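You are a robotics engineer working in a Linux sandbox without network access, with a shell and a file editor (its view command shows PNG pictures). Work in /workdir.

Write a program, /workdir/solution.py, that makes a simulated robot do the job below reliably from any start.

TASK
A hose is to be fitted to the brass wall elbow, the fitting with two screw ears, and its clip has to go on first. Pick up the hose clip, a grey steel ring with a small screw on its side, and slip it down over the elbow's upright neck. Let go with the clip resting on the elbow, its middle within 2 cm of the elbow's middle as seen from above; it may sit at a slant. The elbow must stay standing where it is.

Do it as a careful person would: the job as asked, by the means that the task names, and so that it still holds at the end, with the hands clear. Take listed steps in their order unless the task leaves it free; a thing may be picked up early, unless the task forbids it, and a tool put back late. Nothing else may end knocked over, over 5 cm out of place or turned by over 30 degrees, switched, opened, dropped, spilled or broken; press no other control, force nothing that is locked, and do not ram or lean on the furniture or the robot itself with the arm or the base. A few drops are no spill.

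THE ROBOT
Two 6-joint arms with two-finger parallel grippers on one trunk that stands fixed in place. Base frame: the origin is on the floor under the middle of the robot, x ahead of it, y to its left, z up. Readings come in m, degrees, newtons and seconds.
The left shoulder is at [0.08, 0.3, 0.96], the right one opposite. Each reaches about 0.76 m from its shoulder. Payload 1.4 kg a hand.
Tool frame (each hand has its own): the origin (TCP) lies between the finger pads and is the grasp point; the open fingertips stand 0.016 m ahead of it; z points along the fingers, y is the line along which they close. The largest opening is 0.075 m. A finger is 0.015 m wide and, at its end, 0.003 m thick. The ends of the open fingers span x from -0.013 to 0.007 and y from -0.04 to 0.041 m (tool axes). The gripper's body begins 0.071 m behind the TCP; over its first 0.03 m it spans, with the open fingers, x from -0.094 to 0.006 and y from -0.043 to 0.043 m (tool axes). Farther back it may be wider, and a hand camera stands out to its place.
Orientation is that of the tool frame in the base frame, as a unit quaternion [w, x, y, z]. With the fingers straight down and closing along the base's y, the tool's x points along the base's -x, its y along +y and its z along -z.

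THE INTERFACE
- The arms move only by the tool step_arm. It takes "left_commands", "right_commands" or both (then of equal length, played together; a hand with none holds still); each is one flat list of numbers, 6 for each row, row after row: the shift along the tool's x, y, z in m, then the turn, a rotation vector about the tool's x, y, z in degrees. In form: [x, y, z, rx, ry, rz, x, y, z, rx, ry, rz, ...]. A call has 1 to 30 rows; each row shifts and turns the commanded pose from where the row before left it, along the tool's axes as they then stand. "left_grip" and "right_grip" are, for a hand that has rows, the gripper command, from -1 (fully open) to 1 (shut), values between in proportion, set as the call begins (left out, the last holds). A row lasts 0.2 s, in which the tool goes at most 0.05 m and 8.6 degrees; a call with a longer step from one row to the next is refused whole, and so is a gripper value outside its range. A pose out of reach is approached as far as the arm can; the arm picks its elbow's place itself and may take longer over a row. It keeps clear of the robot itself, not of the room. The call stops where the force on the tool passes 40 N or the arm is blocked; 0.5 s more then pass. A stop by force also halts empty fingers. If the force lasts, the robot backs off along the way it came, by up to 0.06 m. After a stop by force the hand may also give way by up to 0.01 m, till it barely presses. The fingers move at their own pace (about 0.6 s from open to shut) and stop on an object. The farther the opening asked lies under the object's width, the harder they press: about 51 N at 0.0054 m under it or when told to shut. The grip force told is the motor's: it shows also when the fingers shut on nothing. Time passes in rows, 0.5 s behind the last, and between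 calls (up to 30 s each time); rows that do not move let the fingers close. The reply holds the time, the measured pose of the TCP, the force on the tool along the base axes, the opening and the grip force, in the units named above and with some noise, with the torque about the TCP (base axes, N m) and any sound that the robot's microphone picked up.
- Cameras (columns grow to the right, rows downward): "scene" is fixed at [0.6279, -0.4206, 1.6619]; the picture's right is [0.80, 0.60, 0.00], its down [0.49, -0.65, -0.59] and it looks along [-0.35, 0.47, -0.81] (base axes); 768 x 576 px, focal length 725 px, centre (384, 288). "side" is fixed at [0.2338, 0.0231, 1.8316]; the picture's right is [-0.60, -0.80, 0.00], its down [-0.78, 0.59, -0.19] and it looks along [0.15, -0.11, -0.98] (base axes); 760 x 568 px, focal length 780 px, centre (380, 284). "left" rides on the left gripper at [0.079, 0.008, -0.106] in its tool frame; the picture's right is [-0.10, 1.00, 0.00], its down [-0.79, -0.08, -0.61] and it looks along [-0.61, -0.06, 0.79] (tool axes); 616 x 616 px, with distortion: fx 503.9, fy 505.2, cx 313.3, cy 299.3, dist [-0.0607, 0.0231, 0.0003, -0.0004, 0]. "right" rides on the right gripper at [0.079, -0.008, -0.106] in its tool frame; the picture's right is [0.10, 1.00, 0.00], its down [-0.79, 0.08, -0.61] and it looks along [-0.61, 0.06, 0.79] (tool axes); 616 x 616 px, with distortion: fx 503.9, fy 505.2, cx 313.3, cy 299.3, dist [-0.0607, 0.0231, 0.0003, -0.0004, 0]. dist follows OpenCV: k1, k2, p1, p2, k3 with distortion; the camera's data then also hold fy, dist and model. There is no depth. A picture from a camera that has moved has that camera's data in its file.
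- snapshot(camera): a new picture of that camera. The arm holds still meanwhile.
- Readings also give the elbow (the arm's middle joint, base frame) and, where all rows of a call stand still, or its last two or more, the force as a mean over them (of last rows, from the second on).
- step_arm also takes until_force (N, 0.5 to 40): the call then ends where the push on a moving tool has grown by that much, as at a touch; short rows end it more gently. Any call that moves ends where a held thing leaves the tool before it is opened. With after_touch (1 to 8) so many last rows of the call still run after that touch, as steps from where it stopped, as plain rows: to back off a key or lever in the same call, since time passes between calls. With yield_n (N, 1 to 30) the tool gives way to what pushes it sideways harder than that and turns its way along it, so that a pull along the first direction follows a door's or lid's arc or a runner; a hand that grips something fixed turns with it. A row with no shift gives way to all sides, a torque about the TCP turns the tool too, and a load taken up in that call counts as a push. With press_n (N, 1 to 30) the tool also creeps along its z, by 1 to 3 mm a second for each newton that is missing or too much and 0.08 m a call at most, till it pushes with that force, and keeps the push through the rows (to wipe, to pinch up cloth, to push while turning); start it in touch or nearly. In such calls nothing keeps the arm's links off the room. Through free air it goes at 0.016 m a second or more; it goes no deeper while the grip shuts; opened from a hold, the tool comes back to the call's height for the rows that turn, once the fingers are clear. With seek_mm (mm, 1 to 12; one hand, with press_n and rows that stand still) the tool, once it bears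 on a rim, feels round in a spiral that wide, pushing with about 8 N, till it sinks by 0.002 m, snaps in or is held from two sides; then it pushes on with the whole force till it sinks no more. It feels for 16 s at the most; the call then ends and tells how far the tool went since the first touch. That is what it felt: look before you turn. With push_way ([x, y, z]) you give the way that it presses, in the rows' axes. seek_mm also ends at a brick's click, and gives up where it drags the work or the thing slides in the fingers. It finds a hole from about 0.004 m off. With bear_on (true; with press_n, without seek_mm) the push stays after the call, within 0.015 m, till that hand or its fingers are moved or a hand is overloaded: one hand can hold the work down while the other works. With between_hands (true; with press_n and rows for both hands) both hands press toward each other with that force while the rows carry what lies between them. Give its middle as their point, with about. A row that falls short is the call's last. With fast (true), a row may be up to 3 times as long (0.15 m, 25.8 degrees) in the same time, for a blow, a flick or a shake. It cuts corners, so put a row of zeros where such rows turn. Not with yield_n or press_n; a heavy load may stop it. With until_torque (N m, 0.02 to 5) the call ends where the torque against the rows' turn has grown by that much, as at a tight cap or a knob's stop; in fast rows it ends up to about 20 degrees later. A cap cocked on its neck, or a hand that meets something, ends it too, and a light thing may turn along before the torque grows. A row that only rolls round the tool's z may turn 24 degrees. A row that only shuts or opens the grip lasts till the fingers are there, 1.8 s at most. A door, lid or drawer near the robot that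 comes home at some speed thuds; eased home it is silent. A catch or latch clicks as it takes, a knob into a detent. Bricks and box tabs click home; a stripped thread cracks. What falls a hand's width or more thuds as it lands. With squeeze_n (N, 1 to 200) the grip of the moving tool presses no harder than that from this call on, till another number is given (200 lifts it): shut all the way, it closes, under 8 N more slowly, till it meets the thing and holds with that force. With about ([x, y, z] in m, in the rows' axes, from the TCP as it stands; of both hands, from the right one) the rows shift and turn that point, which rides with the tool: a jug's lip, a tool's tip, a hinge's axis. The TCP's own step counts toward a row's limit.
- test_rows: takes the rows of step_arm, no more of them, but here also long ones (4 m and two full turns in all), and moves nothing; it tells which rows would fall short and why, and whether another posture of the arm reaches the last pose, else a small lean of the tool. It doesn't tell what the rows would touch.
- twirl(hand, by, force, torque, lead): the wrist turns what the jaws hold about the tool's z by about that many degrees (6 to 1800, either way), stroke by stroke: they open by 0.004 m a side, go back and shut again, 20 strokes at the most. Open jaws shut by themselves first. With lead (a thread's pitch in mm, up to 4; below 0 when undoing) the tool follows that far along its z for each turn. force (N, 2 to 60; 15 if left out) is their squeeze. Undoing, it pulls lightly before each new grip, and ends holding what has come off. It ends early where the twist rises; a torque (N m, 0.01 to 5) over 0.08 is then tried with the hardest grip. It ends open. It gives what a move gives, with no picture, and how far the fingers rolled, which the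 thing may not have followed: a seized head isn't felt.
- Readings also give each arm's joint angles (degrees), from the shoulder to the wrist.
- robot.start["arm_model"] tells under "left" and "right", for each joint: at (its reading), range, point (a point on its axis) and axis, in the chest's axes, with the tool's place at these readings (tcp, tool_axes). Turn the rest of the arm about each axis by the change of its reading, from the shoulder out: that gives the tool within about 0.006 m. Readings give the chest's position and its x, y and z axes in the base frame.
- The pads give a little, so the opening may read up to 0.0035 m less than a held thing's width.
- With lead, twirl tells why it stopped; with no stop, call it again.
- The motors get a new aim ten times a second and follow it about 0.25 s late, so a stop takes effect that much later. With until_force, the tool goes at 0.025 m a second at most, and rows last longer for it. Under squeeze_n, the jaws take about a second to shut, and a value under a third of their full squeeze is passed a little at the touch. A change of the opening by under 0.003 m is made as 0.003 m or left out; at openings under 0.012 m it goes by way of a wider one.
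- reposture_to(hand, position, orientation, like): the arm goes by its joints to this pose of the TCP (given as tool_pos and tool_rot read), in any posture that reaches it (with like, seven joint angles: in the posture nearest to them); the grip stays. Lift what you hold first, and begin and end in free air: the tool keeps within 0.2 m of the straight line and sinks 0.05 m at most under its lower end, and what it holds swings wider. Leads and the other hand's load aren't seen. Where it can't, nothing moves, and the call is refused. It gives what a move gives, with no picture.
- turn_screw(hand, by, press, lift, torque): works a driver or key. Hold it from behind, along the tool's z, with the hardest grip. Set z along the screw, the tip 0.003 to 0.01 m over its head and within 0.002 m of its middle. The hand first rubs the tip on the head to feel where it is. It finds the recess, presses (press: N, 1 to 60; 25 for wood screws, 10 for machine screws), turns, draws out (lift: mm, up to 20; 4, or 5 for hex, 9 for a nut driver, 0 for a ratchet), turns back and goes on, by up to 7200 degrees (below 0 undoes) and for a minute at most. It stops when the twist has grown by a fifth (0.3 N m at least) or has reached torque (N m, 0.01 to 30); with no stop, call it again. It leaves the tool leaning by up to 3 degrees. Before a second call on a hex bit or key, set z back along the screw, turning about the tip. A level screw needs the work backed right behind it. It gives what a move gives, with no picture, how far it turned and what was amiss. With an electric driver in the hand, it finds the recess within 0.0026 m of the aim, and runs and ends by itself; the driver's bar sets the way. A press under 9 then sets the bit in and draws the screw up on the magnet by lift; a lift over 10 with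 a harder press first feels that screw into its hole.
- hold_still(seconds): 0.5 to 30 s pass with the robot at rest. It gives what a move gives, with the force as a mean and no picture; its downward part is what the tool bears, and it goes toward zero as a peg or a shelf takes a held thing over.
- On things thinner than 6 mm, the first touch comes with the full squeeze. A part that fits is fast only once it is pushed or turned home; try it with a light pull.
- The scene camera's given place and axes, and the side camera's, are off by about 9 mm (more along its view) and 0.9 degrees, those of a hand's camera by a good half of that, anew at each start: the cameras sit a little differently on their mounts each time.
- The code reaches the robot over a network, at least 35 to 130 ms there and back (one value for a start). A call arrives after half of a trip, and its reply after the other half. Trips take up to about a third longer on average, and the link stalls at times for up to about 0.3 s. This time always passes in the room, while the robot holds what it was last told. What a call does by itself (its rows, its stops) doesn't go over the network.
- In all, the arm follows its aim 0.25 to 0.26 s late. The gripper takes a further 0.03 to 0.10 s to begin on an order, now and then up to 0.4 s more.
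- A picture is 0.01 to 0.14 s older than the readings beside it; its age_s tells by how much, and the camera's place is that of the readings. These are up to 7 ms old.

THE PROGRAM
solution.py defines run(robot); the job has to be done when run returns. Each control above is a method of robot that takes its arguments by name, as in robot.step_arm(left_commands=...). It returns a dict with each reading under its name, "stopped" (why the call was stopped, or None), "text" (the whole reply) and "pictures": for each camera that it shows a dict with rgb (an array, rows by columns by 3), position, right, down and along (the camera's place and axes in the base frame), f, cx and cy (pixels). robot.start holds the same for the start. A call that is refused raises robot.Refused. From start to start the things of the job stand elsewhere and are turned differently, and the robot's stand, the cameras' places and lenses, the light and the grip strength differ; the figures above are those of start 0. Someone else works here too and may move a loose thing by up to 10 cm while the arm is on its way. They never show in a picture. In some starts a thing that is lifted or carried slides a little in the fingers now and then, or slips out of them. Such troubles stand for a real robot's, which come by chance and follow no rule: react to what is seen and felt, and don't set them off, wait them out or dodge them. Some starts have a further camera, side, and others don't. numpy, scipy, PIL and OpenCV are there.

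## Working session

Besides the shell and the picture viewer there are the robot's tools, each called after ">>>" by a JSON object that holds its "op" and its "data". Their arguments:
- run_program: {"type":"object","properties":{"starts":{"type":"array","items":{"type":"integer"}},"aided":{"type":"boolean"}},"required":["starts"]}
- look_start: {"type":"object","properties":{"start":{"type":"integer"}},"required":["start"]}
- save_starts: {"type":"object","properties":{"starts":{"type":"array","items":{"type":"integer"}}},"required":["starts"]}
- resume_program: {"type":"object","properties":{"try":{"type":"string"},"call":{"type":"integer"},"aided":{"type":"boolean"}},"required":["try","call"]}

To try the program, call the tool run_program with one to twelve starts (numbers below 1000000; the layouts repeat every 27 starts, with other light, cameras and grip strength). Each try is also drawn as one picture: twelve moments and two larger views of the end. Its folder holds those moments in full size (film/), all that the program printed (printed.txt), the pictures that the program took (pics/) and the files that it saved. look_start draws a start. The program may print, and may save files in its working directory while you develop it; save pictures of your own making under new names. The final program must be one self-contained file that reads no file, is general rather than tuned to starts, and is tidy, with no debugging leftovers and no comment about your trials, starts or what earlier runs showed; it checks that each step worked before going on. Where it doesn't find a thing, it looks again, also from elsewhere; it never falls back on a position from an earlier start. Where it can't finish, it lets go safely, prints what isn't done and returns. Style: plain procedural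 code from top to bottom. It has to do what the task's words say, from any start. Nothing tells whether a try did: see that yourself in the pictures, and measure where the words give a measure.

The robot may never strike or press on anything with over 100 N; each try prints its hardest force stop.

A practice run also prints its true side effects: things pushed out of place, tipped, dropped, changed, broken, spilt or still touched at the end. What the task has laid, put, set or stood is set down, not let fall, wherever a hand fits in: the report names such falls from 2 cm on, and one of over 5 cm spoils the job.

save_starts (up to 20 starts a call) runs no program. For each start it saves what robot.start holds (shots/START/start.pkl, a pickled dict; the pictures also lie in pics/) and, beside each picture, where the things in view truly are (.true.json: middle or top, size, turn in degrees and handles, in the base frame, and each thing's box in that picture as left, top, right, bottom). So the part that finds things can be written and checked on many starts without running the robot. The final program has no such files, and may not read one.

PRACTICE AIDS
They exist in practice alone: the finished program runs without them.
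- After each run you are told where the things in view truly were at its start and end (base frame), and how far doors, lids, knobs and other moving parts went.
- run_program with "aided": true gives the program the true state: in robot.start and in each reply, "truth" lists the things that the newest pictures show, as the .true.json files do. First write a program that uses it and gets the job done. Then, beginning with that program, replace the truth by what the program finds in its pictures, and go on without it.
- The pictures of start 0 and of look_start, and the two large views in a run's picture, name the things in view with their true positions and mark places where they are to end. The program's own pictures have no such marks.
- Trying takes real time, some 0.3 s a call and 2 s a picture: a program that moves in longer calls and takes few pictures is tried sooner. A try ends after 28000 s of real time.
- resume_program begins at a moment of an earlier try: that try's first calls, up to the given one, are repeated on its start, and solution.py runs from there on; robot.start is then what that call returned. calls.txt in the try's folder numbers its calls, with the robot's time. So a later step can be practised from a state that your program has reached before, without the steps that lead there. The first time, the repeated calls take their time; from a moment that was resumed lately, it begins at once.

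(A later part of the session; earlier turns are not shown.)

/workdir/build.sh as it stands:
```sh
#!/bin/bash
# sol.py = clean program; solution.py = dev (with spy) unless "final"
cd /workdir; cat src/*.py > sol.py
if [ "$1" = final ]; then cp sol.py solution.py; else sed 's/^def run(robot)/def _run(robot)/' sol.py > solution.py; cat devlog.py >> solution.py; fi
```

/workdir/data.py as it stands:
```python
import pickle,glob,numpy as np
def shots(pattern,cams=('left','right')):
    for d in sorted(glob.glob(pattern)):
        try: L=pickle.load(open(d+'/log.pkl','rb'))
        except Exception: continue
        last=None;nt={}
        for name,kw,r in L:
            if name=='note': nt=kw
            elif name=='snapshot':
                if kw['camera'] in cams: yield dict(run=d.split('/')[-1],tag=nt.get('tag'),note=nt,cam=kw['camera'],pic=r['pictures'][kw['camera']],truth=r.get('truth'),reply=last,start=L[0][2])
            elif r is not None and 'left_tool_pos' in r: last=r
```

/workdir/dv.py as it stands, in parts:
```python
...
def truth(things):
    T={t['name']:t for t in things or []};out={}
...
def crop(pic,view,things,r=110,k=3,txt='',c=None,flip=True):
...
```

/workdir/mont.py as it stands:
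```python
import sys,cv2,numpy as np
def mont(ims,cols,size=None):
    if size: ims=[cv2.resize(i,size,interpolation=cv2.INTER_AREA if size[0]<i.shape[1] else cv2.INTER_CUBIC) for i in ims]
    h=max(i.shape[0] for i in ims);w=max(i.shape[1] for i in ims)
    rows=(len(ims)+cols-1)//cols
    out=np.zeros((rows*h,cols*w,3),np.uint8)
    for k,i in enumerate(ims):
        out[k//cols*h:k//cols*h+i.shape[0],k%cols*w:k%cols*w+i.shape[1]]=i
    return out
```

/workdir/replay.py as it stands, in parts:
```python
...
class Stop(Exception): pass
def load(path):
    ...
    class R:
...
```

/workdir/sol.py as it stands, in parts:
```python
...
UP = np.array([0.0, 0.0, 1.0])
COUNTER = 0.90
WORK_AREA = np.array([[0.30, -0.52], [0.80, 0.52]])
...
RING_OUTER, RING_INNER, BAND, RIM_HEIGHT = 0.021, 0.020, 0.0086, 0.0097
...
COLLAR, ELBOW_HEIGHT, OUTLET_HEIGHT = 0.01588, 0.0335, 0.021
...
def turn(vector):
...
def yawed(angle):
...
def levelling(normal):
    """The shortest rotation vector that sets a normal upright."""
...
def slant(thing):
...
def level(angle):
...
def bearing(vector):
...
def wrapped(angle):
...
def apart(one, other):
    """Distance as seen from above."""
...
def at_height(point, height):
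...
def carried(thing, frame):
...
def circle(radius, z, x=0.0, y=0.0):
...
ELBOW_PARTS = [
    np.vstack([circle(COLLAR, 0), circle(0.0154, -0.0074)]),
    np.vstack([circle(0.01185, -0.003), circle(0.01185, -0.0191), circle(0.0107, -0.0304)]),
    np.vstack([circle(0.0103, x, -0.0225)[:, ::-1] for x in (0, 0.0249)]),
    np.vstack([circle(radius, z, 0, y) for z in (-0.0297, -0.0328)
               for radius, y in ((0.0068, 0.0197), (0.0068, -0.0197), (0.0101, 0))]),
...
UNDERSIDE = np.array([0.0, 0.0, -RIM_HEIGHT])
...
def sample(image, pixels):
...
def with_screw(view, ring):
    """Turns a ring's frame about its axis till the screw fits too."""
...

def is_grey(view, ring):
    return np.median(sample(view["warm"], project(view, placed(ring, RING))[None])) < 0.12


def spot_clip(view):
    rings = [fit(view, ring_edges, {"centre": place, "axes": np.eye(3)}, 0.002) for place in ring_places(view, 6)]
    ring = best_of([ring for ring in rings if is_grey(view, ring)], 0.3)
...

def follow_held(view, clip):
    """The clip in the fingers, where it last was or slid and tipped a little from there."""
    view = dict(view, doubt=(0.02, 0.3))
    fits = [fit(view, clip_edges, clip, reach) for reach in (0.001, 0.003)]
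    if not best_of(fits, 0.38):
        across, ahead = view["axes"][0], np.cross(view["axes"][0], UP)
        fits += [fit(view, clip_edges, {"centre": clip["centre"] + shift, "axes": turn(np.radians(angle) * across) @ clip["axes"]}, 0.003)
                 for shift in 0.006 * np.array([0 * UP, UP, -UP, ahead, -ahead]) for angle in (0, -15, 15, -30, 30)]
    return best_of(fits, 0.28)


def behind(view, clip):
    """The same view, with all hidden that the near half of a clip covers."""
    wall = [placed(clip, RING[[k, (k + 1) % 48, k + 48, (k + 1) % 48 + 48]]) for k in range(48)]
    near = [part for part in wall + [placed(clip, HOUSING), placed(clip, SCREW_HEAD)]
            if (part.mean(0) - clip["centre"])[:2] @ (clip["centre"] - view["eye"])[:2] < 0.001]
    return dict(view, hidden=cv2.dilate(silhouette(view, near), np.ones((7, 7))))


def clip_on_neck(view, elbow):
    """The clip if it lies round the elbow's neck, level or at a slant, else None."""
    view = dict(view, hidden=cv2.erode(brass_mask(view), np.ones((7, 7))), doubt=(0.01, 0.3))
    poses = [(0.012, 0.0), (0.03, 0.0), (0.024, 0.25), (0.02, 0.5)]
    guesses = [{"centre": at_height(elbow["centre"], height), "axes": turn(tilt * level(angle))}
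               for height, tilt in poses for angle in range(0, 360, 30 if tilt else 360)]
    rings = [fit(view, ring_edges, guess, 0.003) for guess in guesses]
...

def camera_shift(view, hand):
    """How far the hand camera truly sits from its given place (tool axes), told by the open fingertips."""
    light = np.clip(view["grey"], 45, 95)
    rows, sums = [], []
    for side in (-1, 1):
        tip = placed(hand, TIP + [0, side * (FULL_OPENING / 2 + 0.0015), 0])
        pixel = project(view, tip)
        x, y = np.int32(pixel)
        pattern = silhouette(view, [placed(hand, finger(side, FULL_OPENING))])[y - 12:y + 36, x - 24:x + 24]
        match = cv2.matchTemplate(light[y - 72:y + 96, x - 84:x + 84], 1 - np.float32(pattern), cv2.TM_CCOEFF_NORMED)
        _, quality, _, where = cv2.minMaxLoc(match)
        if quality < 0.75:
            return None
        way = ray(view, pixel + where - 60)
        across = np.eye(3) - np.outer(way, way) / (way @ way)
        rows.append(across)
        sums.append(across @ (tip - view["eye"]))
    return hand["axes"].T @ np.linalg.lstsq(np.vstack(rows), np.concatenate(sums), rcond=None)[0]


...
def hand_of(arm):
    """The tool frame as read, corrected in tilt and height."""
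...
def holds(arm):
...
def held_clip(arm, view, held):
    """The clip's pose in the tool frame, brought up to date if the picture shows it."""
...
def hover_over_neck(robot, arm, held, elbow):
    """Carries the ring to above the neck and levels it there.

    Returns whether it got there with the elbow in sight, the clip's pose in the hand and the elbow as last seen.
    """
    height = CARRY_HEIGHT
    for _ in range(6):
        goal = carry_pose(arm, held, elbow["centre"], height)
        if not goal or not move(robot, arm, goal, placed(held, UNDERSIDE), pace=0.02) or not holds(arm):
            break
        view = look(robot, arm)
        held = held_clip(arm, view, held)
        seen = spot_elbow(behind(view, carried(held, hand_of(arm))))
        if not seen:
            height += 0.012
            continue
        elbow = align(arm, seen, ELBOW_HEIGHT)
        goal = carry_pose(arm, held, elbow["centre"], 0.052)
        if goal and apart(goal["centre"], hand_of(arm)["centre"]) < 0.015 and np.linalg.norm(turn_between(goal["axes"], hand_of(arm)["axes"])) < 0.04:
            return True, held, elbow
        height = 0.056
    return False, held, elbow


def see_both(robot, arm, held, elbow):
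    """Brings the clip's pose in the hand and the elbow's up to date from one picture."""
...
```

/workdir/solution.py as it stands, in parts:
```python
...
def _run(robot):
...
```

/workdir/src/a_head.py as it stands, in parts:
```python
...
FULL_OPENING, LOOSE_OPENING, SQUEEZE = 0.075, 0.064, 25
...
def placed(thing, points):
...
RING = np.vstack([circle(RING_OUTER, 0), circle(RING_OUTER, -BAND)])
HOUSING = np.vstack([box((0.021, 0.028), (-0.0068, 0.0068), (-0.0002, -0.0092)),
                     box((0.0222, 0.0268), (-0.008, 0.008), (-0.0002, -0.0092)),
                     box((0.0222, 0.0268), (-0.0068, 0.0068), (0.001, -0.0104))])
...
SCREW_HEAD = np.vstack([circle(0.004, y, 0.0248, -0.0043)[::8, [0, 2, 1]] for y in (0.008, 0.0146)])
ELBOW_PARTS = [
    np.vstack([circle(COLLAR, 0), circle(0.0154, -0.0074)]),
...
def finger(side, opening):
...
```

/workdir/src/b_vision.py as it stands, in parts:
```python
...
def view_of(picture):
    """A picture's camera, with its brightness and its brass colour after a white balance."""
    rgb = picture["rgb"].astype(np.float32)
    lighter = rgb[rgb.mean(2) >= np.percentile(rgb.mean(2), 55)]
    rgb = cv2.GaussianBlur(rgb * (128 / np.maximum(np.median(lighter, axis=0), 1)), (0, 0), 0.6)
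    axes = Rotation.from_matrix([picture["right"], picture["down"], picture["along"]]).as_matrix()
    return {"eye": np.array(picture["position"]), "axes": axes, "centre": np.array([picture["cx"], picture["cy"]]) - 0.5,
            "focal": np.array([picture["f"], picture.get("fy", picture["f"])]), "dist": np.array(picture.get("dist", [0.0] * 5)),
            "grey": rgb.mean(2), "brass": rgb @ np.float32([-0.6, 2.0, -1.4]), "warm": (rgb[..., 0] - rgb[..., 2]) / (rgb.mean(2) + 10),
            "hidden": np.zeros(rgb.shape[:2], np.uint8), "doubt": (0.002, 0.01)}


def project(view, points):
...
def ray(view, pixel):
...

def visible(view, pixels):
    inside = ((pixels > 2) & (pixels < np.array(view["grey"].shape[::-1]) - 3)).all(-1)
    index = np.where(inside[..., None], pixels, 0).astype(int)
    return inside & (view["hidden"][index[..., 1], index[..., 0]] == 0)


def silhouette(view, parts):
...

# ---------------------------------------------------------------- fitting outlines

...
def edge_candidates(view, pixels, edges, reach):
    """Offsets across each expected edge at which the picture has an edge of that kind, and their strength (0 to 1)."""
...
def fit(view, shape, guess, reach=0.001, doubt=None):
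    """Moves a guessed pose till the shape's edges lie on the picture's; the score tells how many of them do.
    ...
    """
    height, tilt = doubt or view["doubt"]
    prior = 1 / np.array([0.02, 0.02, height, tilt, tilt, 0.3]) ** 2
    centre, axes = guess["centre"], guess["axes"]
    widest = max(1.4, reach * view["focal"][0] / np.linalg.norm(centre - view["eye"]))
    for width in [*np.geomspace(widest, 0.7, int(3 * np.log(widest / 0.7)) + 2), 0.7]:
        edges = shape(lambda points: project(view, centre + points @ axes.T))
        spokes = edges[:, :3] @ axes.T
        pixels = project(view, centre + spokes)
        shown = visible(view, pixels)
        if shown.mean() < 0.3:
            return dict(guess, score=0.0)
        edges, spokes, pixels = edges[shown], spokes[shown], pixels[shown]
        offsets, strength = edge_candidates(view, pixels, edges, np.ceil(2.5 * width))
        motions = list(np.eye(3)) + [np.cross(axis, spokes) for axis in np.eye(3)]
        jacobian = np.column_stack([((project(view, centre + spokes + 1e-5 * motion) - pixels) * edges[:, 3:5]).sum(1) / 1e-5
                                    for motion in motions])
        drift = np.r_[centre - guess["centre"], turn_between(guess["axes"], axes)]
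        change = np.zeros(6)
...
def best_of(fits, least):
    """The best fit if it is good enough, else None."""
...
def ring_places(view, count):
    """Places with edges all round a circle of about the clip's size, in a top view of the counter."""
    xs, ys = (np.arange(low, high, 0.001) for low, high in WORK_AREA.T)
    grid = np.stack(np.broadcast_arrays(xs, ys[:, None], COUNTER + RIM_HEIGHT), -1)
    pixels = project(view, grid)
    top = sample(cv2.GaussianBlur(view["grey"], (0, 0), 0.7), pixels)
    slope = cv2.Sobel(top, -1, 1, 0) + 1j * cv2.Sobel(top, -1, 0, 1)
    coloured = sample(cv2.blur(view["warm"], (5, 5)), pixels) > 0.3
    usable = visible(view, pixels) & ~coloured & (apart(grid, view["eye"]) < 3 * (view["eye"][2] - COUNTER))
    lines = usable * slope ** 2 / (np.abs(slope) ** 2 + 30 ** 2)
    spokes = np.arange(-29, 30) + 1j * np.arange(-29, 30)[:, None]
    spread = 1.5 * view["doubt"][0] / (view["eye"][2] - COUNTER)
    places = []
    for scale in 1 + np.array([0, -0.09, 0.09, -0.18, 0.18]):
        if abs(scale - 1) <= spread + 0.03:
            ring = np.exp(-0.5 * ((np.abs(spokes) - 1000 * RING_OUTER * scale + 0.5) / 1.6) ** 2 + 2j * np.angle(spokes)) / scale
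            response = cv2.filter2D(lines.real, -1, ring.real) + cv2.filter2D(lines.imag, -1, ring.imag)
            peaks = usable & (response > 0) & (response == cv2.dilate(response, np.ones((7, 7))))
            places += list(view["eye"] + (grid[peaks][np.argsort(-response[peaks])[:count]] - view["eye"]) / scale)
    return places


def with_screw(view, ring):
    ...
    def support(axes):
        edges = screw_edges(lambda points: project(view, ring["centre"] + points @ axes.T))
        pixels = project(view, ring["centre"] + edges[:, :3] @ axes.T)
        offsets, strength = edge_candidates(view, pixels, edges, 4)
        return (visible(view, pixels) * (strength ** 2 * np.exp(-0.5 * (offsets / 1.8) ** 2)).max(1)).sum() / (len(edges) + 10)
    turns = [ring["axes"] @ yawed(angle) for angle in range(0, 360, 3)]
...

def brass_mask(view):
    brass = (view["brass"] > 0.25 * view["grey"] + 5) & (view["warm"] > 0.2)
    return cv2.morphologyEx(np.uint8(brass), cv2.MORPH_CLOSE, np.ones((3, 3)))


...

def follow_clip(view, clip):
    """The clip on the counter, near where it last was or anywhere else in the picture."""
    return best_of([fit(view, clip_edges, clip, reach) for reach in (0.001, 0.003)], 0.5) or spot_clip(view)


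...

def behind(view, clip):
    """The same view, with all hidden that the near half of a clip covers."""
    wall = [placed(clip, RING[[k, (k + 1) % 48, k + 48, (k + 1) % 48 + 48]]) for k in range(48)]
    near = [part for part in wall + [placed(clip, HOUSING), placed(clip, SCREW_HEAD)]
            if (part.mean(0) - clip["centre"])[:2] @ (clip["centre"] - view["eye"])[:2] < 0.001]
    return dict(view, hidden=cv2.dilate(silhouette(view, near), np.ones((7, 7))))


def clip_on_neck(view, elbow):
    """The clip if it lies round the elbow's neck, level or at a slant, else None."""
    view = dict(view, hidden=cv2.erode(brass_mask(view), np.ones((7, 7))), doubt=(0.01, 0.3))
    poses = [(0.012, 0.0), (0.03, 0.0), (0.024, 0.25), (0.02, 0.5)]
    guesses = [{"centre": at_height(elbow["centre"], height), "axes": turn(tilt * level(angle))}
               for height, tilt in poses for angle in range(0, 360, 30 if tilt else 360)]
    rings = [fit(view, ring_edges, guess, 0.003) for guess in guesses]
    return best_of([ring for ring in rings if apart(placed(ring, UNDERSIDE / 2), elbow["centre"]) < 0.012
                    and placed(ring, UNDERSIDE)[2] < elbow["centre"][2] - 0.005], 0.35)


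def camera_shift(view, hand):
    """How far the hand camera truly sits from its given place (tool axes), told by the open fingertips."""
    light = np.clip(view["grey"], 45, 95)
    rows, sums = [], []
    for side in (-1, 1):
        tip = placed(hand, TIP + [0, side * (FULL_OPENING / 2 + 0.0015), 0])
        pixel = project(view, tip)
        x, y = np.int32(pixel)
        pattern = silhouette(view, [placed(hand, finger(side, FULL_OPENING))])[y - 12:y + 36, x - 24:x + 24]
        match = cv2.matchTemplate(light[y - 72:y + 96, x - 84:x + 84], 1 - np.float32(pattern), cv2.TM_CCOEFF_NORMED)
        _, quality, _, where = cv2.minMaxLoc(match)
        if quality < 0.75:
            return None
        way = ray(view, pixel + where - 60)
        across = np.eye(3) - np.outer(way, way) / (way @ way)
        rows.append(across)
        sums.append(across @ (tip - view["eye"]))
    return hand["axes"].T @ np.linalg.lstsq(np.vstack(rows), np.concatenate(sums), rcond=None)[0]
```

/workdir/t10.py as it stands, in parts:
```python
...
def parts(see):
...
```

View /workdir/v/a.png

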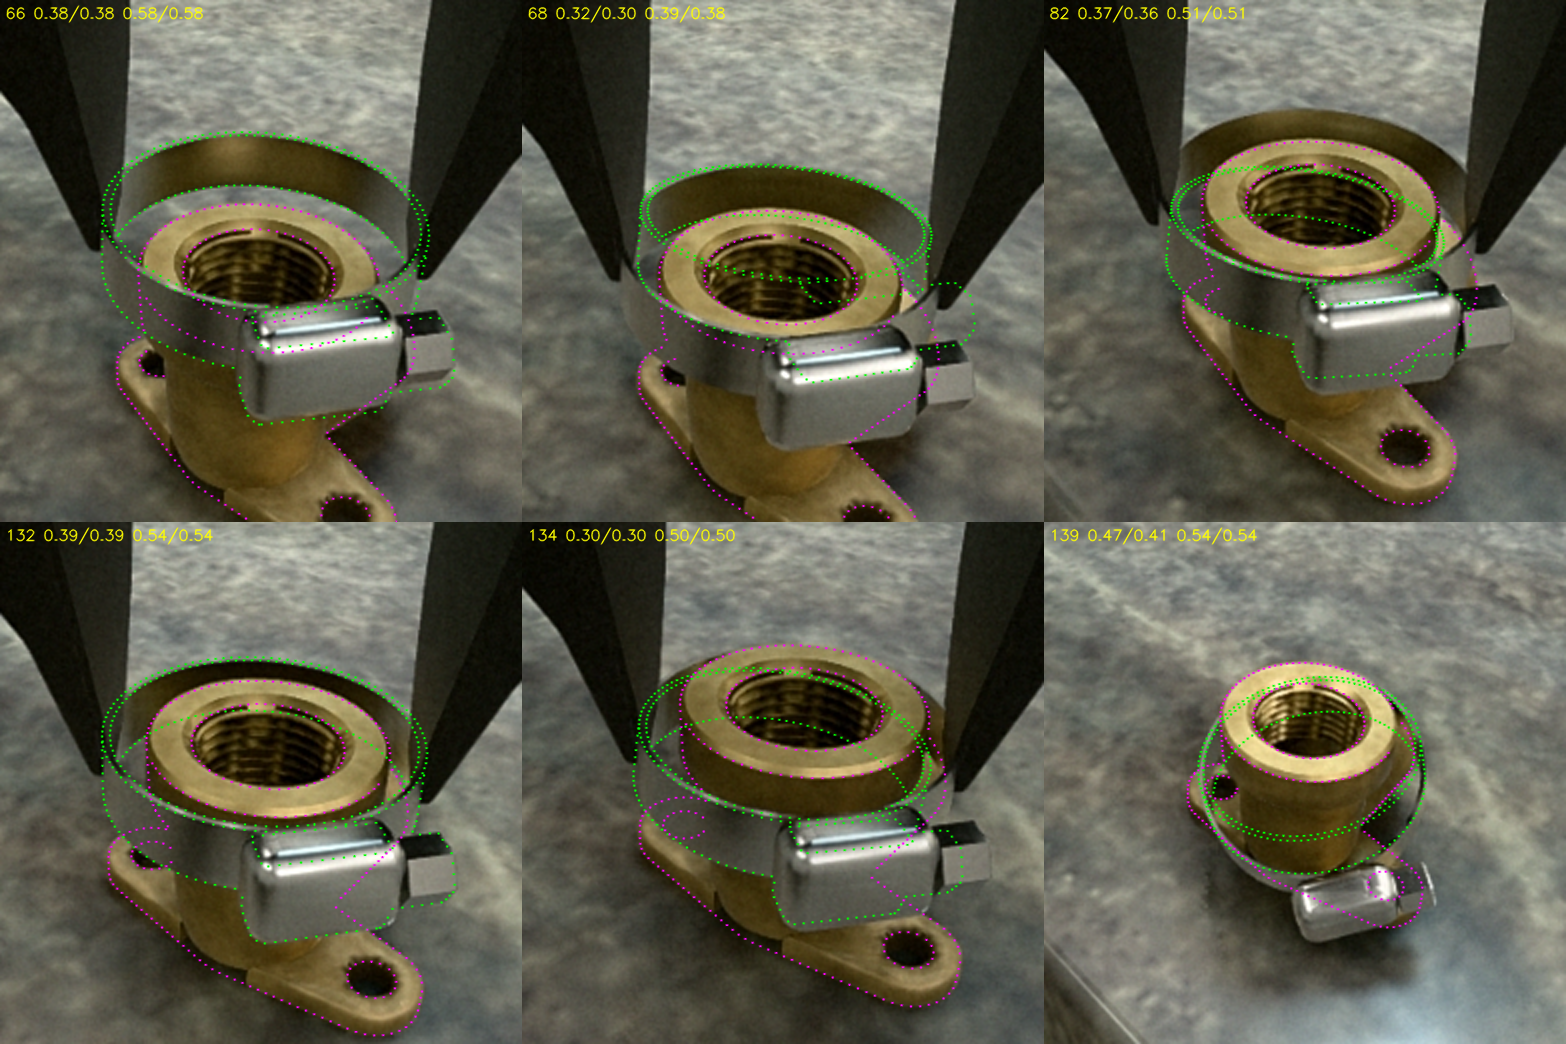

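```bash
cd /workdir && export OMP_NUM_THREADS=1 && python3 - <<'E'
p='src/b_vision.py';s=open(p).read()
s=s.replace('''"hidden": np.zeros(rgb.shape[:2], np.uint8), "doubt"''','''"cover": np.full(rgb.shape[:2], 9, np.float32), "doubt"''')
a=s.index('def visible');b=s.index('# ---------------------------------------------------------------- fitting outlines')
s=s[:a]+'''def visible(view, points):
    pixels = project(view, points)
    inside = ((pixels > 2) & (pixels < np.array(view["grey"].shape[::-1]) - 3)).all(-1)
    index = np.where(inside[..., None], pixels, 0).astype(int)
    return inside & (np.linalg.norm(points - view["eye"], axis=-1) < view["cover"][index[..., 1], index[..., 0]])


def paint(image, view, points, value):
    return cv2.fillConvexPoly(image, cv2.convexHull(np.int32(project(view, points) * 16)), float(value), shift=4)


def behind(view, thing, parts):
    """The same view, in which a thing's parts hide what lies farther from the camera than they do."""
    cover = view["cover"].copy()
    depths = [np.linalg.norm(placed(thing, part).mean(0) - view["eye"]) for part in parts]
    for k in np.argsort(depths)[::-1]:
        paint(cover, view, placed(thing, parts[k]), depths[k])
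    return dict(view, cover=cv2.erode(cover, np.ones((7, 7))))


'''+s[b:]
s=s.replace('''        pixels = project(view, centre + spokes)
        shown = visible(view, pixels)
''','''        pixels, shown = project(view, centre + spokes), visible(view, centre + spokes)
''')
s=s.replace('usable = visible(view, pixels) &','usable = visible(view, grid) &')
s=s.replace('''        pixels = project(view, ring["centre"] + edges[:, :3] @ axes.T)
        offsets, strength = edge_candidates(view, pixels, edges, 4)
        return (visible(view, pixels) *''','''        points = ring["centre"] + edges[:, :3] @ axes.T
        offsets, strength = edge_candidates(view, project(view, points), edges, 4)
        return (visible(view, points) *''')
s=s.replace('''silhouette(view, [placed(hand, finger(side, FULL_OPENING))])[y - 12:y + 36, x - 24:x + 24]''','''paint(np.ones_like(light), view, placed(hand, finger(side, FULL_OPENING)), 0)[y - 12:y + 36, x - 24:x + 24]''').replace("1 - np.float32(pattern)","pattern")
a=s.index('def behind(view, clip)');b=s.index('def clip_on_neck')
s=s[:a]+s[b:]
open(p,'w').write(s)
p='src/a_head.py';s=open(p).read()
s=s.replace("ELBOW_PARTS = [","CLIP_PARTS = [np.roll(RING.reshape(2, -1, 3), k, 1)[:, :2].reshape(-1, 3) for k in range(len(RING) // 2)] + [HOUSING, SCREW_HEAD]\nELBOW_PARTS = [")
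open(p,'w').write(s)
E
./build.sh; cat > mkset.py <<'E'
# collects hand pictures with truth into set.pkl (path-free, compact)
from dv import *
out=[]
for d in sorted(glob.glob('runs/0*')):
    try: L=pickle.load(open(d+'/log.pkl','rb'))
    except Exception: continue
    last=None
    for i,(n,kw,r) in enumerate(L):
        if n=='snapshot' and kw['camera'] in('left','right') and r.get('truth'):
            out.append(dict(run=d[5:],i=i,cam=kw['camera'],pic=r['pictures'][kw['camera']],truth=[t for t in r['truth'] if t['name'] in('hose clip','round brass wall elbow')],width=last[kw['camera']+'_grip_width'] if last else .075))
        elif r is not None and 'left_tool_pos' in r: last=r
pickle.dump(out,open('set.pkl','wb'));print(len(out))
E
python3 mkset.py; python3 - <<'E'
from dv import *
S=pickle.load(open('set.pkl','rb'))
ims=[]
seen=set()
for s in S:
    T=truth(s['truth'])
    if 'elbow' not in T or s['run'].split('_')[1] in seen: continue
    b=[t for t in s['truth'] if 'elbow' in t['name']][0]['box']
    if b[0]<150 or b[2]>470 or b[3]>400 or b[1]<20: continue
    seen.add(s['run'].split('_')[1])
    v=view_of(s['pic']);c=((b[0]+b[2])/2,(b[1]+b[3])/2)
    r=lambda im:cv2.getRectSubPix(im,(130,130),c)
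    yel=v['brass']/(v['grey']+10)
    ims+=[r(s['pic']['rgb'][:,:,::-1].copy()),cv2.cvtColor(np.uint8(np.clip(r(np.float32(yel))*400,0,255)),8),cv2.cvtColor(np.uint8(np.clip(r(np.float32(v['brass']))*4,0,255)),8),cv2.cvtColor(r(brass_mask(v)*255),8)]
cv2.imwrite('v/a.png',mont(ims,12))
E
```

```text
Traceback (most recent call last):
  File "/workdir/mkset.py", line 8, in <module>
    for i,(n,kw,r) in enumerate(L):
          ^^^^^^^^
ValueError: too many values to unpack (expected 3)
Traceback (most recent call last):
  File "<stdin>", line 2, in <module>
FileNotFoundError: [Errno 2] No such file or directory: 'set.pkl'
```

View /workdir/v/a.png

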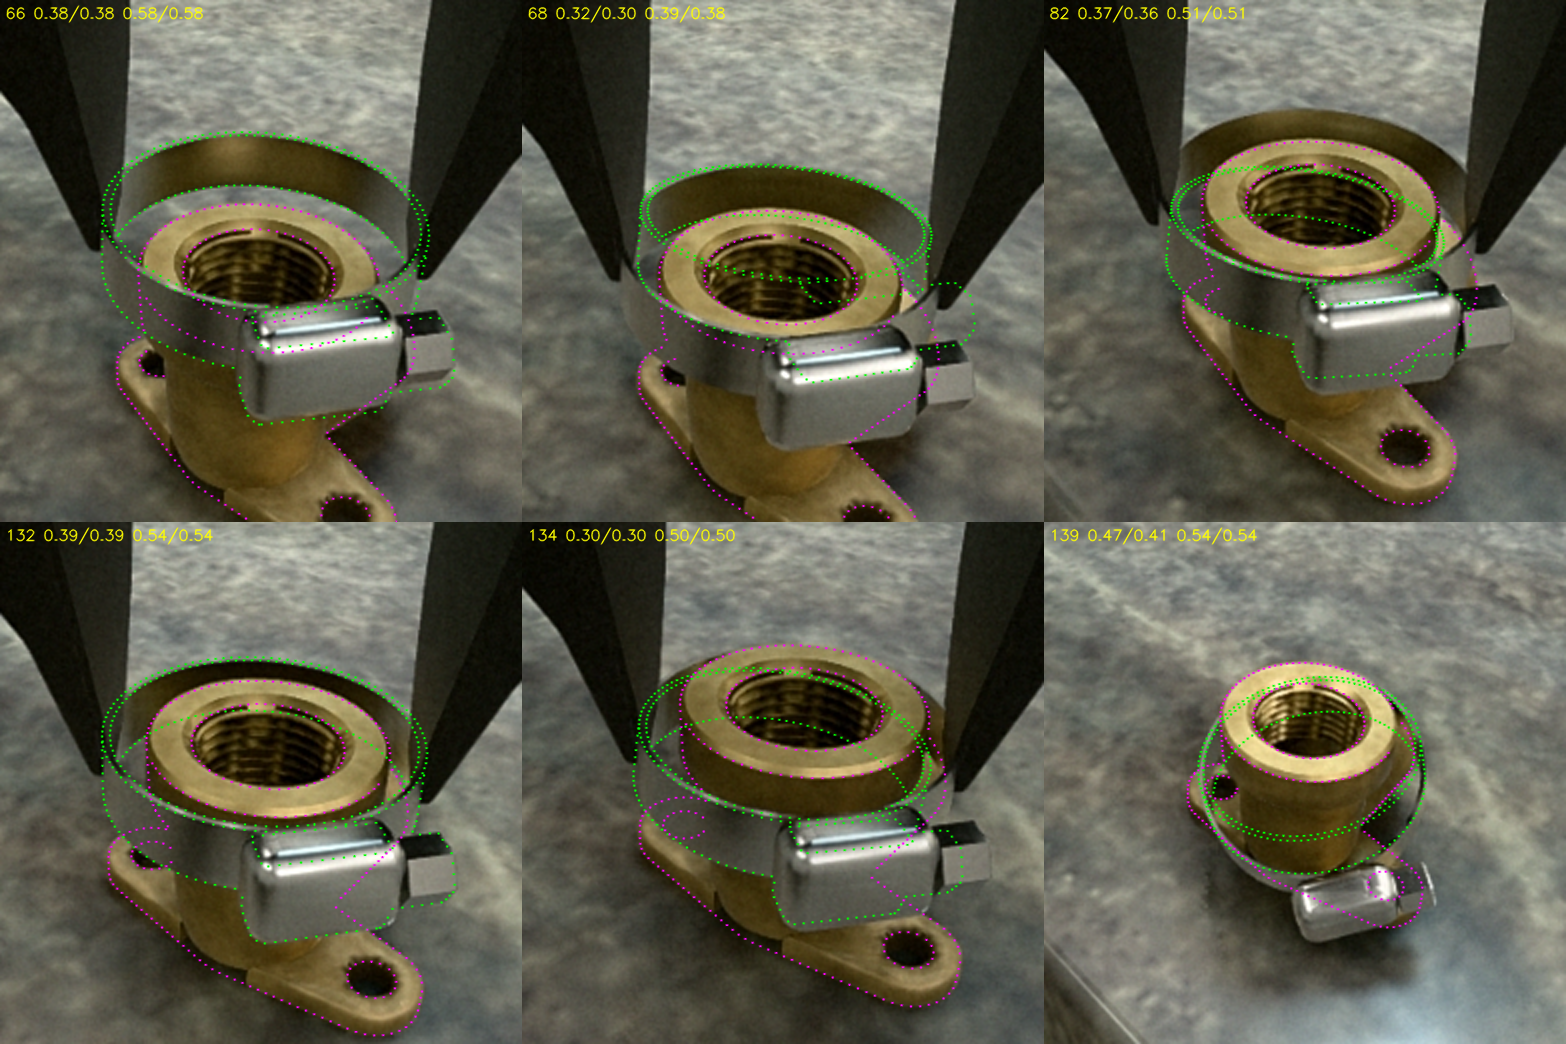

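```bash
cd /workdir && export OMP_NUM_THREADS=1 && sed -i "s/sorted(glob.glob('runs\/0\*'))/sorted(glob.glob('runs\/0*')) if d>='runs\/007' else []/; s/^for d in sorted(glob.glob('runs\/0\*')).*/for d in [d for d in sorted(glob.glob('runs\/0*')) if d>='runs\/007']:/" mkset.py && python3 mkset.py && cat > t19.py <<'E'
from dv import *
S=pickle.load(open('set.pkl','rb'))
ims=[]
seen=set()
for s in S:
    T=truth(s['truth'])
    if 'elbow' not in T or s['run'].split('_')[1] in seen: continue
    b=[t for t in s['truth'] if 'elbow' in t['name']][0]['box']
    if b[0]<60 or b[2]>560 or b[3]>400 or b[1]<20: continue
    seen.add(s['run'].split('_')[1])
    v=view_of(s['pic']);c=((b[0]+b[2])/2,(b[1]+b[3])/2)
    r=lambda im:cv2.getRectSubPix(im,(130,130),c)
    yel=v['brass']/(v['grey']+10)
    ims+=[r(s['pic']['rgb'][:,:,::-1].copy()),cv2.cvtColor(np.uint8(np.clip(r(np.float32(yel))*400,0,255)),8),cv2.cvtColor(np.uint8(np.clip(r(np.float32(v['warm']))*400,0,255)),8),cv2.cvtColor(r(brass_mask(v)*255),8)]
cv2.imwrite('v/b.png',mont(ims,12))
E
python3 t19.py
```

```text
703Traceback (most recent call last):
  File "/workdir/t19.py", line 8, in <module>
    b=[t for t in s['truth'] if 'elbow' in t['name']][0]['box']
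      ~~~~~~~~~~~~~~~~~~~~~~~~~~~~~~~~~~~~~~~~~~~~~~~~~~^^^^^^^
KeyError: 'box'
```

View /workdir/v/b.png

```text
The path /workdir/v/b.png does not exist. Please provide a valid path.
```

```bash
cd /workdir && export OMP_NUM_THREADS=1 && python3 - <<'E'
s=open('t19.py').read()
s=s.replace("""    b=[t for t in s['truth'] if 'elbow' in t['name']][0]['box']
    if b[0]<60 or b[2]>560 or b[3]>400 or b[1]<20: continue
""","""    v=view_of(s['pic']);c=tuple(map(float,project(v,T['elbow']-.015*UP)))
    if not(130<c[0]<490 and 60<c[1]<330): continue
""").replace("    v=view_of(s['pic']);c=((b[0]+b[2])/2,(b[1]+b[3])/2)\n","").replace("(130,130)","(170,170)").replace("mont(ims,12)","mont(ims,12,(130,130))")
open('t19.py','w').write(s)
E
python3 t19.py
```

```text
(no output)
```

View /workdir/v/b.png

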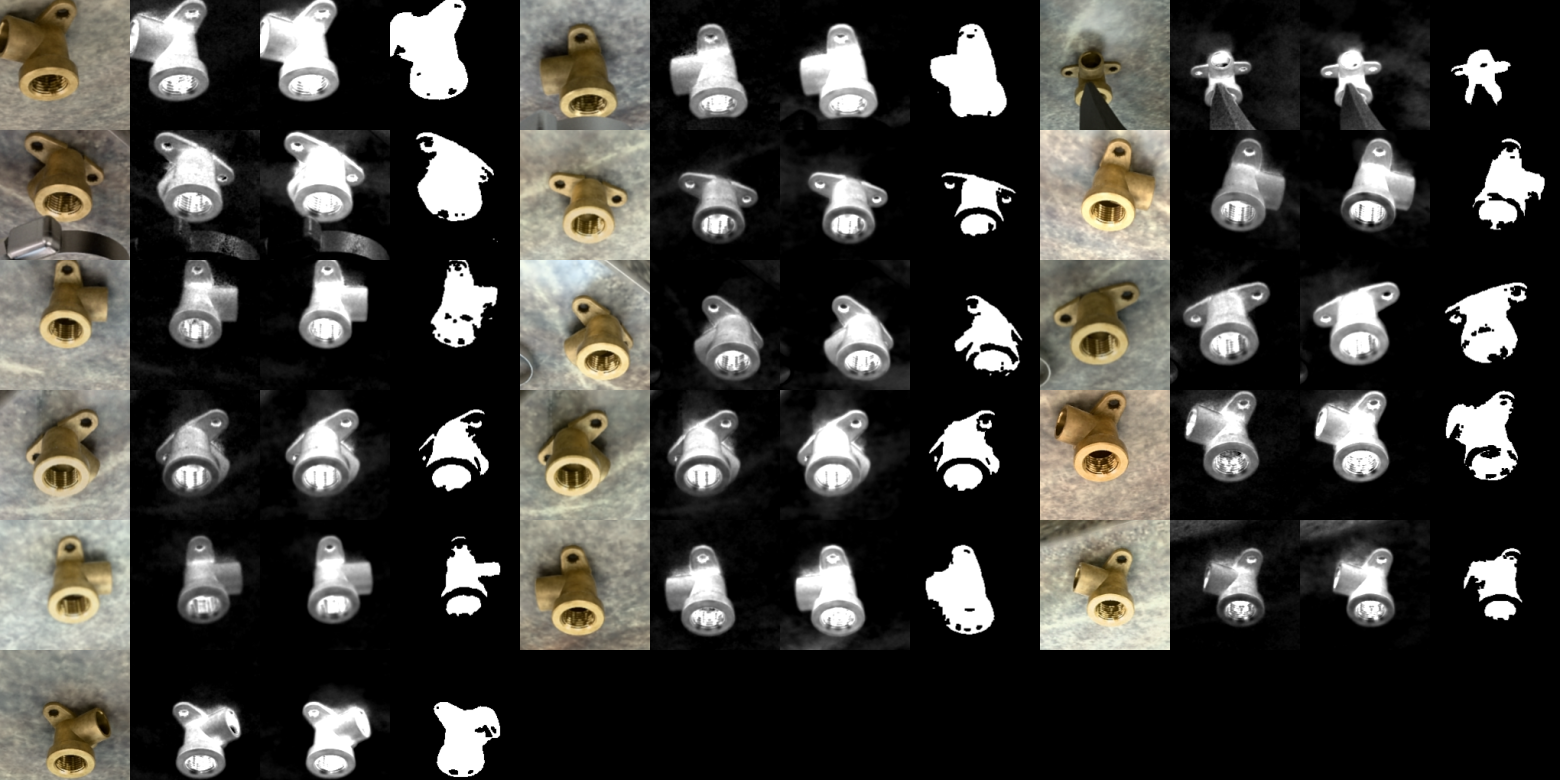

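```bash
cd /workdir && export OMP_NUM_THREADS=1 && python3 - <<'E'
p='src/b_vision.py';s=open(p).read()
a=s.index('def brass_mask');b=s.index('def follow_clip')
s=s[:a]+'''def brass_places(view):
    """Places on the counter with a patch of brass colour of about the elbow's size."""
    places = []
    for share in (0.1, 0.22):
        brass = (cv2.blur(view["brass"] - share * view["grey"], (3, 3)) > 7) & (view["warm"] > 1.4 * share)
        _, _, stats, middles = cv2.connectedComponentsWithStats(np.uint8(brass))
        for area, middle in zip(stats[1:, cv2.CC_STAT_AREA], middles[1:]):
            way = ray(view, middle)
            depth = (COUNTER + ELBOW_HEIGHT / 2 - view["eye"][2]) / min(way[2], -1e-3)
            place = at_height(view["eye"] + depth * way, ELBOW_HEIGHT)
            size = area * (depth / view["focal"][0]) ** 2
            if area > 100 and 0.0003 < size < 0.003 and (WORK_AREA[0] < place[:2]).all() and (place[:2] < WORK_AREA[1]).all():
                places += [place] if all(apart(place, other) > 0.002 for other in places) else []
    return places


def spot_elbow(view):
    return best_of([fit(view, elbow_edges, {"centre": place, "axes": yawed(angle)}, 0.004)
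                    for place in brass_places(view) for angle in range(0, 360, 20)], 0.42)


'''+s[b:]
open(p,'w').write(s)
E
./build.sh; cat > t20.py <<'E'
from dv import *
import sys,time,json,sol
part=int(sys.argv[1])
S=pickle.load(open('set.pkl','rb'));old=sol.best_of;sol.best_of=lambda f,l:old(f,0)
res=[];k=0
for s in S:
    T=truth(s['truth'])
    if s['width']<0.06: continue
    v=view_of(s['pic']);v['doubt']=(.015,.1)
    if 'elbow' not in T: continue
    c=project(v,T['elbow']-.015*UP)
    if not(100<c[0]<520 and 50<c[1]<330 and visible(v,T['elbow'])) or (c[1]>200 and not 220<c[0]<400): continue
    k+=1
    if k%4!=part: continue
    t=time.time();e=spot_elbow(v)
    ok=e and e['score']>.42 and apart(e['centre'],T['elbow'])<.04 and abs(wrapped(bearing(e['axes'][:,0])-T['outlet']))<12
    res.append(e['score'] if ok else 0)
    if not ok: print('miss',s['run'],s['i'],c.round(),e and (round(e['score'],2),round(apart(e['centre'],T['elbow']),3)),len(brass_places(v)))
print(len(res),np.round(np.sort(res),2))
for n in range(part,40,4):
    St=pickle.load(open(f'shots/{n}/start.pkl','rb'))
    for cam in('scene','side'):
        if cam not in St['pictures']: continue
        d=json.load(open(glob.glob(f'shots/{n}/pics/*{cam}.true.json')[0]));T=truth(d if isinstance(d,list) else d['things'])
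        v=view_of(St['pictures'][cam]);e=spot_elbow(v)
        print(n,cam[:2],e and (round(e['score'],2),round(1e3*apart(e['centre'],T['elbow'])) if 'elbow' in T else None),len(brass_places(v)),end=' | ')
E
(python3 t20.py 0 > v/o0 & python3 t20.py 1 > v/o1; wait); cat v/o0 v/o1 | sed 's/np.float64//g'
```

```text
miss 011_start5 107 [313. 133.] ((0.33), (0.207)) 3
24 [0.   0.5  0.52 0.52 0.54 0.56 0.59 0.59 0.6  0.6  0.61 0.62 0.62 0.62
 0.63 0.64 0.64 0.64 0.64 0.65 0.67 0.67 0.68 0.69]
0 sc ((0.74), 12) 1 | 0 si ((0.64), 13) 3 | 4 sc ((0.72), 8) 1 | 4 si ((0.58), 9) 1 | 8 sc ((0.69), 20) 2 | 8 si ((0.72), 4) 8 | 12 sc ((0.77), 3) 1 | 12 si ((0.71), 7) 1 | 16 sc ((0.68), 9) 14 | 16 si ((0.73), 5) 12 | 20 sc ((0.72), 33) 2 | 20 si ((0.73), 4) 1 | 24 sc ((0.77), 16) 9 | 24 si ((0.7), 8) 4 | 28 sc ((0.65), 9) 7 | 28 si ((0.72), 4) 10 | 32 sc ((0.77), 22) 9 | 32 si ((0.67), 5) 6 | 36 sc ((0.66), 6) 1 | 36 si ((0.71), 18) 2 | miss 008_start133 10 [302.  65.] ((0.66), (0.012)) 2
24 [0.   0.5  0.53 0.53 0.55 0.57 0.59 0.6  0.61 0.62 0.63 0.63 0.64 0.65
 0.65 0.65 0.65 0.65 0.66 0.66 0.69 0.69 0.69 0.69]
1 sc ((0.76), 24) 4 | 1 si ((0.71), 3) 3 | 5 sc ((0.71), 4) 15 | 5 si ((0.7), 21) 7 | 9 sc ((0.68), 4) 2 | 9 si ((0.71), 14) 1 | 13 sc ((0.77), 7) 1 | 13 si ((0.77), 7) 2 | 17 sc ((0.75), 13) 1 | 17 si ((0.71), 6) 2 | 21 sc ((0.73), 7) 3 | 21 si ((0.69), 5) 3 | 25 sc ((0.68), 13) 1 | 25 si ((0.72), 15) 2 | 29 sc ((0.74), 13) 1 | 29 si ((0.7), 9) 1 | 33 sc ((0.79), 29) 16 | 33 si ((0.64), 9) 7 | 37 sc ((0.75), 29) 7 | 37 si ((0.67), 10) 4 | 
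```

```bash
cd /workdir && export OMP_NUM_THREADS=1 && python3 - <<'E'
p='src/b_vision.py';s=open(p).read()
a=s.index('def brass_places');b=s.index('def spot_elbow')
s=s[:a]+'''def brass_places(view, count):
    """Places on the counter with a patch of brass colour of about the elbow's size, the most strongly coloured first."""
    patches = []
    for share in (0.1, 0.22):
        brass = (cv2.blur(view["brass"] - share * view["grey"], (3, 3)) > 7) & (view["warm"] > 1.4 * share)
        total, labels, stats, middles = cv2.connectedComponentsWithStats(np.uint8(brass))
        for label in range(1, total):
            way, area = ray(view, middles[label]), stats[label, cv2.CC_STAT_AREA]
            depth = (COUNTER + ELBOW_HEIGHT / 2 - view["eye"][2]) / min(way[2], -1e-3)
            place = at_height(view["eye"] + depth * way, ELBOW_HEIGHT)
            size = area * (depth / view["focal"][0]) ** 2
            if area > 100 and 0.0003 < size < 0.003 and (WORK_AREA[0] < place[:2]).all() and (place[:2] < WORK_AREA[1]).all():
                patches.append((view["brass"][labels == label].mean(), place))
    return [place for _, place in sorted(patches, key=lambda patch: -patch[0])[:count]]


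'''+s[b:]
s=s.replace("for place in brass_places(view) for","for place in brass_places(view, 4) for")
a=s.index('def follow_held');b=s.index('def camera_shift')
s=s[:a]+'''def follow_held(view, clip):
    """The clip in the fingers: where it last was, unless a pose that has slid or tipped from there fits clearly better."""
    stayed = fit(view, clip_edges, clip, 0.001, (0.002, 0.1))
    guesses = [clip]
    if stayed["score"] < 0.3:
        across, ahead = view["axes"][0], np.cross(view["axes"][0], UP)
        guesses = [{"centre": clip["centre"] + shift, "axes": turn(np.radians(angle) * across) @ clip["axes"]}
                   for shift in 0.006 * np.array([0 * UP, UP, -UP, ahead, -ahead]) for angle in (0, -15, 15, -30, 30)]
    slid = best_of([fit(view, clip_edges, guess, 0.003, (0.005, 0.3)) for guess in guesses], max(0.3, 1.2 * stayed["score"]))
    return slid or best_of([stayed], 0.22)


def clip_on_neck(view, elbow):
    """The clip if it lies round the elbow's neck, level or at a slant, else None."""
    view = dict(behind(view, elbow, ELBOW_PARTS[:3]), doubt=(0.004, 0.2))
    guesses = [{"centre": at_height(elbow["centre"], height) + shift * level(angle + 90), "axes": turn(tilt * level(angle))}
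               for height, tilt in ((0.03, 0.15), (0.026, 0.35), (0.023, 0.55)) for angle in range(0, 360, 30) for shift in (-0.004, 0.002)]
    rings = sorted((fit(view, ring_edges, guess, 0.002) for guess in guesses), key=lambda ring: -ring["score"])
    rings = [ring for ring in rings if is_grey(view, ring)]
    clips = [with_screw(view, ring) for ring in rings[:5]]
    return best_of([clip for clip in clips if apart(placed(clip, UNDERSIDE / 2), elbow["centre"]) < 0.011
                    and placed(clip, UNDERSIDE / 2)[2] < elbow["centre"][2] - 0.003], 0.3)


'''+s[b:]
s=s.replace('''def is_grey(view, ring):
    return np.median(sample(view["warm"], project(view, placed(ring, RING))[None])) < 0.12
''','''def is_grey(view, ring):
    """Whether the near half of a ring's wall has no colour; the far half may mirror the brass."""
    wall = placed(ring, circle(RING_OUTER, -BAND / 2))
    near = wall[np.argsort(np.linalg.norm(wall - view["eye"], axis=1))[:len(wall) // 2]]
    return np.median(sample(view["warm"], project(view, near)[None])) < 0.15
''')
open(p,'w').write(s)
p='src/d_job.py';s=open(p).read()
s=s.replace("seen = spot_elbow(behind(view, carried(held, hand_of(arm))))","seen = spot_elbow(behind(view, carried(held, hand_of(arm)), CLIP_PARTS))")
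s=s.replace('''    held = held_clip(arm, view, held)
    view = behind(view, carried(held, hand_of(arm)))
''','''    held = held_clip(arm, behind(view, elbow, ELBOW_PARTS[:2]), held)
    view = behind(view, carried(held, hand_of(arm)), CLIP_PARTS)
''')
open(p,'w').write(s)
E
./build.sh; cat > t21.py <<'E'
from replay import *
import copy,types,sol
np.set_printoptions(precision=1,suppress=True,linewidth=200)
for d in sys.argv[1:]:
    cache=d+'/first.pkl'
    import os
    L=pickle.load(open(d+'/log.pkl','rb'))
    if not os.path.exists(cache):
        m=load(d+'/solution.py');pos=[0]
        class R:
            start=L[0][2]
            def __getattr__(s,name):
                def call(**kw): pos[0]+=1;return L[pos[0]][2]
                return call
        def first(robot,arm,held,elbow):
            pickle.dump((pos[0],dict(arm,reading=None),held,elbow),open(cache,'wb'));raise Stop()
        m.see_both=first
        try:
            with contextlib.redirect_stdout(io.StringIO()): m._run(R())
        except Stop: pass
    i0,arm,held,elbow=pickle.load(open(cache,'rb'));errs=[];sc=[]
    hs=[];old=sol.follow_held
    sol.follow_held=lambda v,c:(hs.append(old(v,c)),hs[-1])[1]
    for i in range(i0,len(L)):
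        n,kw,r=L[i]
        if n!='snapshot':
            arm['reading']=r
            if not holds(arm): break
            continue
        held,seen=see_both(types.SimpleNamespace(snapshot=lambda camera:r),arm,held,elbow);elbow=seen or elbow
        T=truth(r['truth']);c=carried(held,hand_of(arm))
        rel=(elbow['centre']-placed(c,UNDERSIDE/2))@yawed(bearing(c['axes'][:,0]))
        if 'clip' in T and 'elbow' in T:
            err=1e3*(rel-(T['elbow']-T['clip']+.0047*UP)@yawed(T['screw']));errs.append(err)
            sc.append((hs[-1]['score'] if hs[-1] else 0,seen['score'] if seen else 0))
            if np.abs(err).max()>2.5 or not seen or not hs[-1]: print('  ',i,err,np.round(sc[-1],2),T['tilt'])
    sol.follow_held=old
    print(d,len(errs),'mean',np.mean(errs,0),'std',np.std(errs,0),'min scores',(100*np.min(sc,0)).round(),'median',(100*np.median(sc,0)).round())
E
(python3 t21.py runs/011_start0 runs/011_start1 > v/o0 & python3 t21.py runs/011_start2 runs/011_start3 runs/011_start5 > v/o1; wait); cat v/o0 v/o1
cat > t22.py <<'E'
from dv import *
import sol,sys
ims=[]
for d in sorted(sum((glob.glob(a) for a in sys.argv[1:]),[])):
    L=pickle.load(open(d+'/log.pkl','rb'));last=None;neg=0
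    for i,(n,kw,r) in enumerate(L):
        if n!='snapshot': last=r;continue
        if kw['camera'] not in('left','right') or last[kw['camera']+'_grip_width']<.07: continue
        T=truth(r['truth'])
        if 'elbow' not in T: continue
        on='clip' in T and apart(T['clip'],T['elbow'])<.02
        if not on:
            neg+=1
            if neg>1: continue
        pic=r['pictures'][kw['camera']];v=view_of(pic);v['doubt']=(.015,.1)
        e=spot_elbow(v)
        if not e: print(d,i,on,'no elbow');continue
        R=turn(levelling(e['axes'][:,2]));v['eye']=at_height(e['centre'],ELBOW_HEIGHT)+R@(v['eye']-e['centre']);v['axes']=v['axes']@R.T;e=dict(e,centre=at_height(e['centre'],ELBOW_HEIGHT),axes=R@e['axes'])
        old=sol.best_of;sol.best_of=lambda f,l:old(f,0);c=clip_on_neck(v,e);sol.best_of=old
        print(d,i,on,round(e['score'],2),c and (round(c['score'],2),round(slant(c))),T.get('tilt'))
        if on or c: ims.append(crop(pic,v,[(elbow_edges,e)][:0]+([(clip_edges,c)] if c else []),r=90,k=2,txt=f"{d[5:]} {c and round(c['score'],2)}",c=project(v,e['centre']-.015*UP).round()))
cv2.imwrite('v/a.png',mont(ims,4))
E
python3 t22.py 'runs/009*' 'runs/011*' | sed 's/np.float64//g'
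```

```text
   54 [ 2.7 -0.6  0.2] [0.4 0.6] 2
   102 [-4.4 -6.3  0.3] [0.4 0. ] 5
   106 [-13.3  -3.9  -1.6] [0.4 0. ] 3
   108 [-12.3  -4.9  -0.6] [0.4 0. ] 2
   110 [-14.2  -5.5  -1.2] [0.4 0. ] 2
   112 [-12.5  -6.4  -0.5] [0.4 0. ] 1
   114 [-12.7  -6.7  -0.8] [0.4 0. ] 1
   116 [-13.2  -5.8  -1.1] [0.4 0. ] 2
   118 [-12.2  -4.6  -1.3] [0.4 0. ] 2
   120 [-11.5  -4.3  -0.8] [0.4 0. ] 1
runs/011_start0 45 mean [-1.6 -1.1 -0.2] std [5.3 2.2 0.6] min scores [31.  0.] median [40. 54.]
   85 [3.  0.  1.1] [0.4 0.6] 3
   87 [3.8 0.3 1.2] [0.4 0.5] 3
   113 [2.7 0.2 1. ] [0.4 0.5] 4
runs/011_start1 30 mean [1.4 0.  0.3] std [0.7 0.4 0.4] min scores [37. 52.] median [51. 55.]
runs/011_start2 28 mean [ 1.4 -0.2  0.1] std [0.4 0.5 0.4] min scores [47. 42.] median [49. 45.]
   89 [ 2.9 -0.1  0.6] [0.4 0.4] 11
   91 [ 2.6 -0.2  0.6] [0.4 0.4] 11
runs/011_start3 26 mean [ 1.2 -0.4  0.1] std [0.6 0.3 0.4] min scores [42. 38.] median [54. 50.]
runs/011_start5 30 mean [0.7 0.2 0.5] std [0.5 0.8 0.4] min scores [48. 42.] median [54. 48.]
runs/009_start0 7 False 0.53 ((0.17), 49) 0
runs/009_start0 122 True 0.57 ((0.57), 34) 37
runs/009_start1 7 False 0.65 ((0.17), 40) 0
runs/009_start2 8 False 0.53 ((0.12), 48) 0
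runs/009_start2 165 True 0.47 ((0.53), 28) 28
runs/011_start0 7 False 0.52 ((0.12), 36) 0
runs/011_start0 139 True 0.54 ((0.49), 26) 27
runs/011_start1 7 False 0.65 ((0.17), 24) 0
runs/011_start1 119 True 0.57 ((0.45), 29) 28
runs/011_start2 8 False 0.53 ((0.13), 47) 0
runs/011_start2 100 True 0.5 ((0.49), 28) 26
runs/011_start3 7 False 0.69 ((0.21), 27) 0
runs/011_start3 97 True no elbow
runs/011_start4 9 False 0.57 ((0.16), 12) 0
runs/011_start5 8 False 0.73 ((0.19), 16) 0
runs/011_start5 107 True no elbow
```

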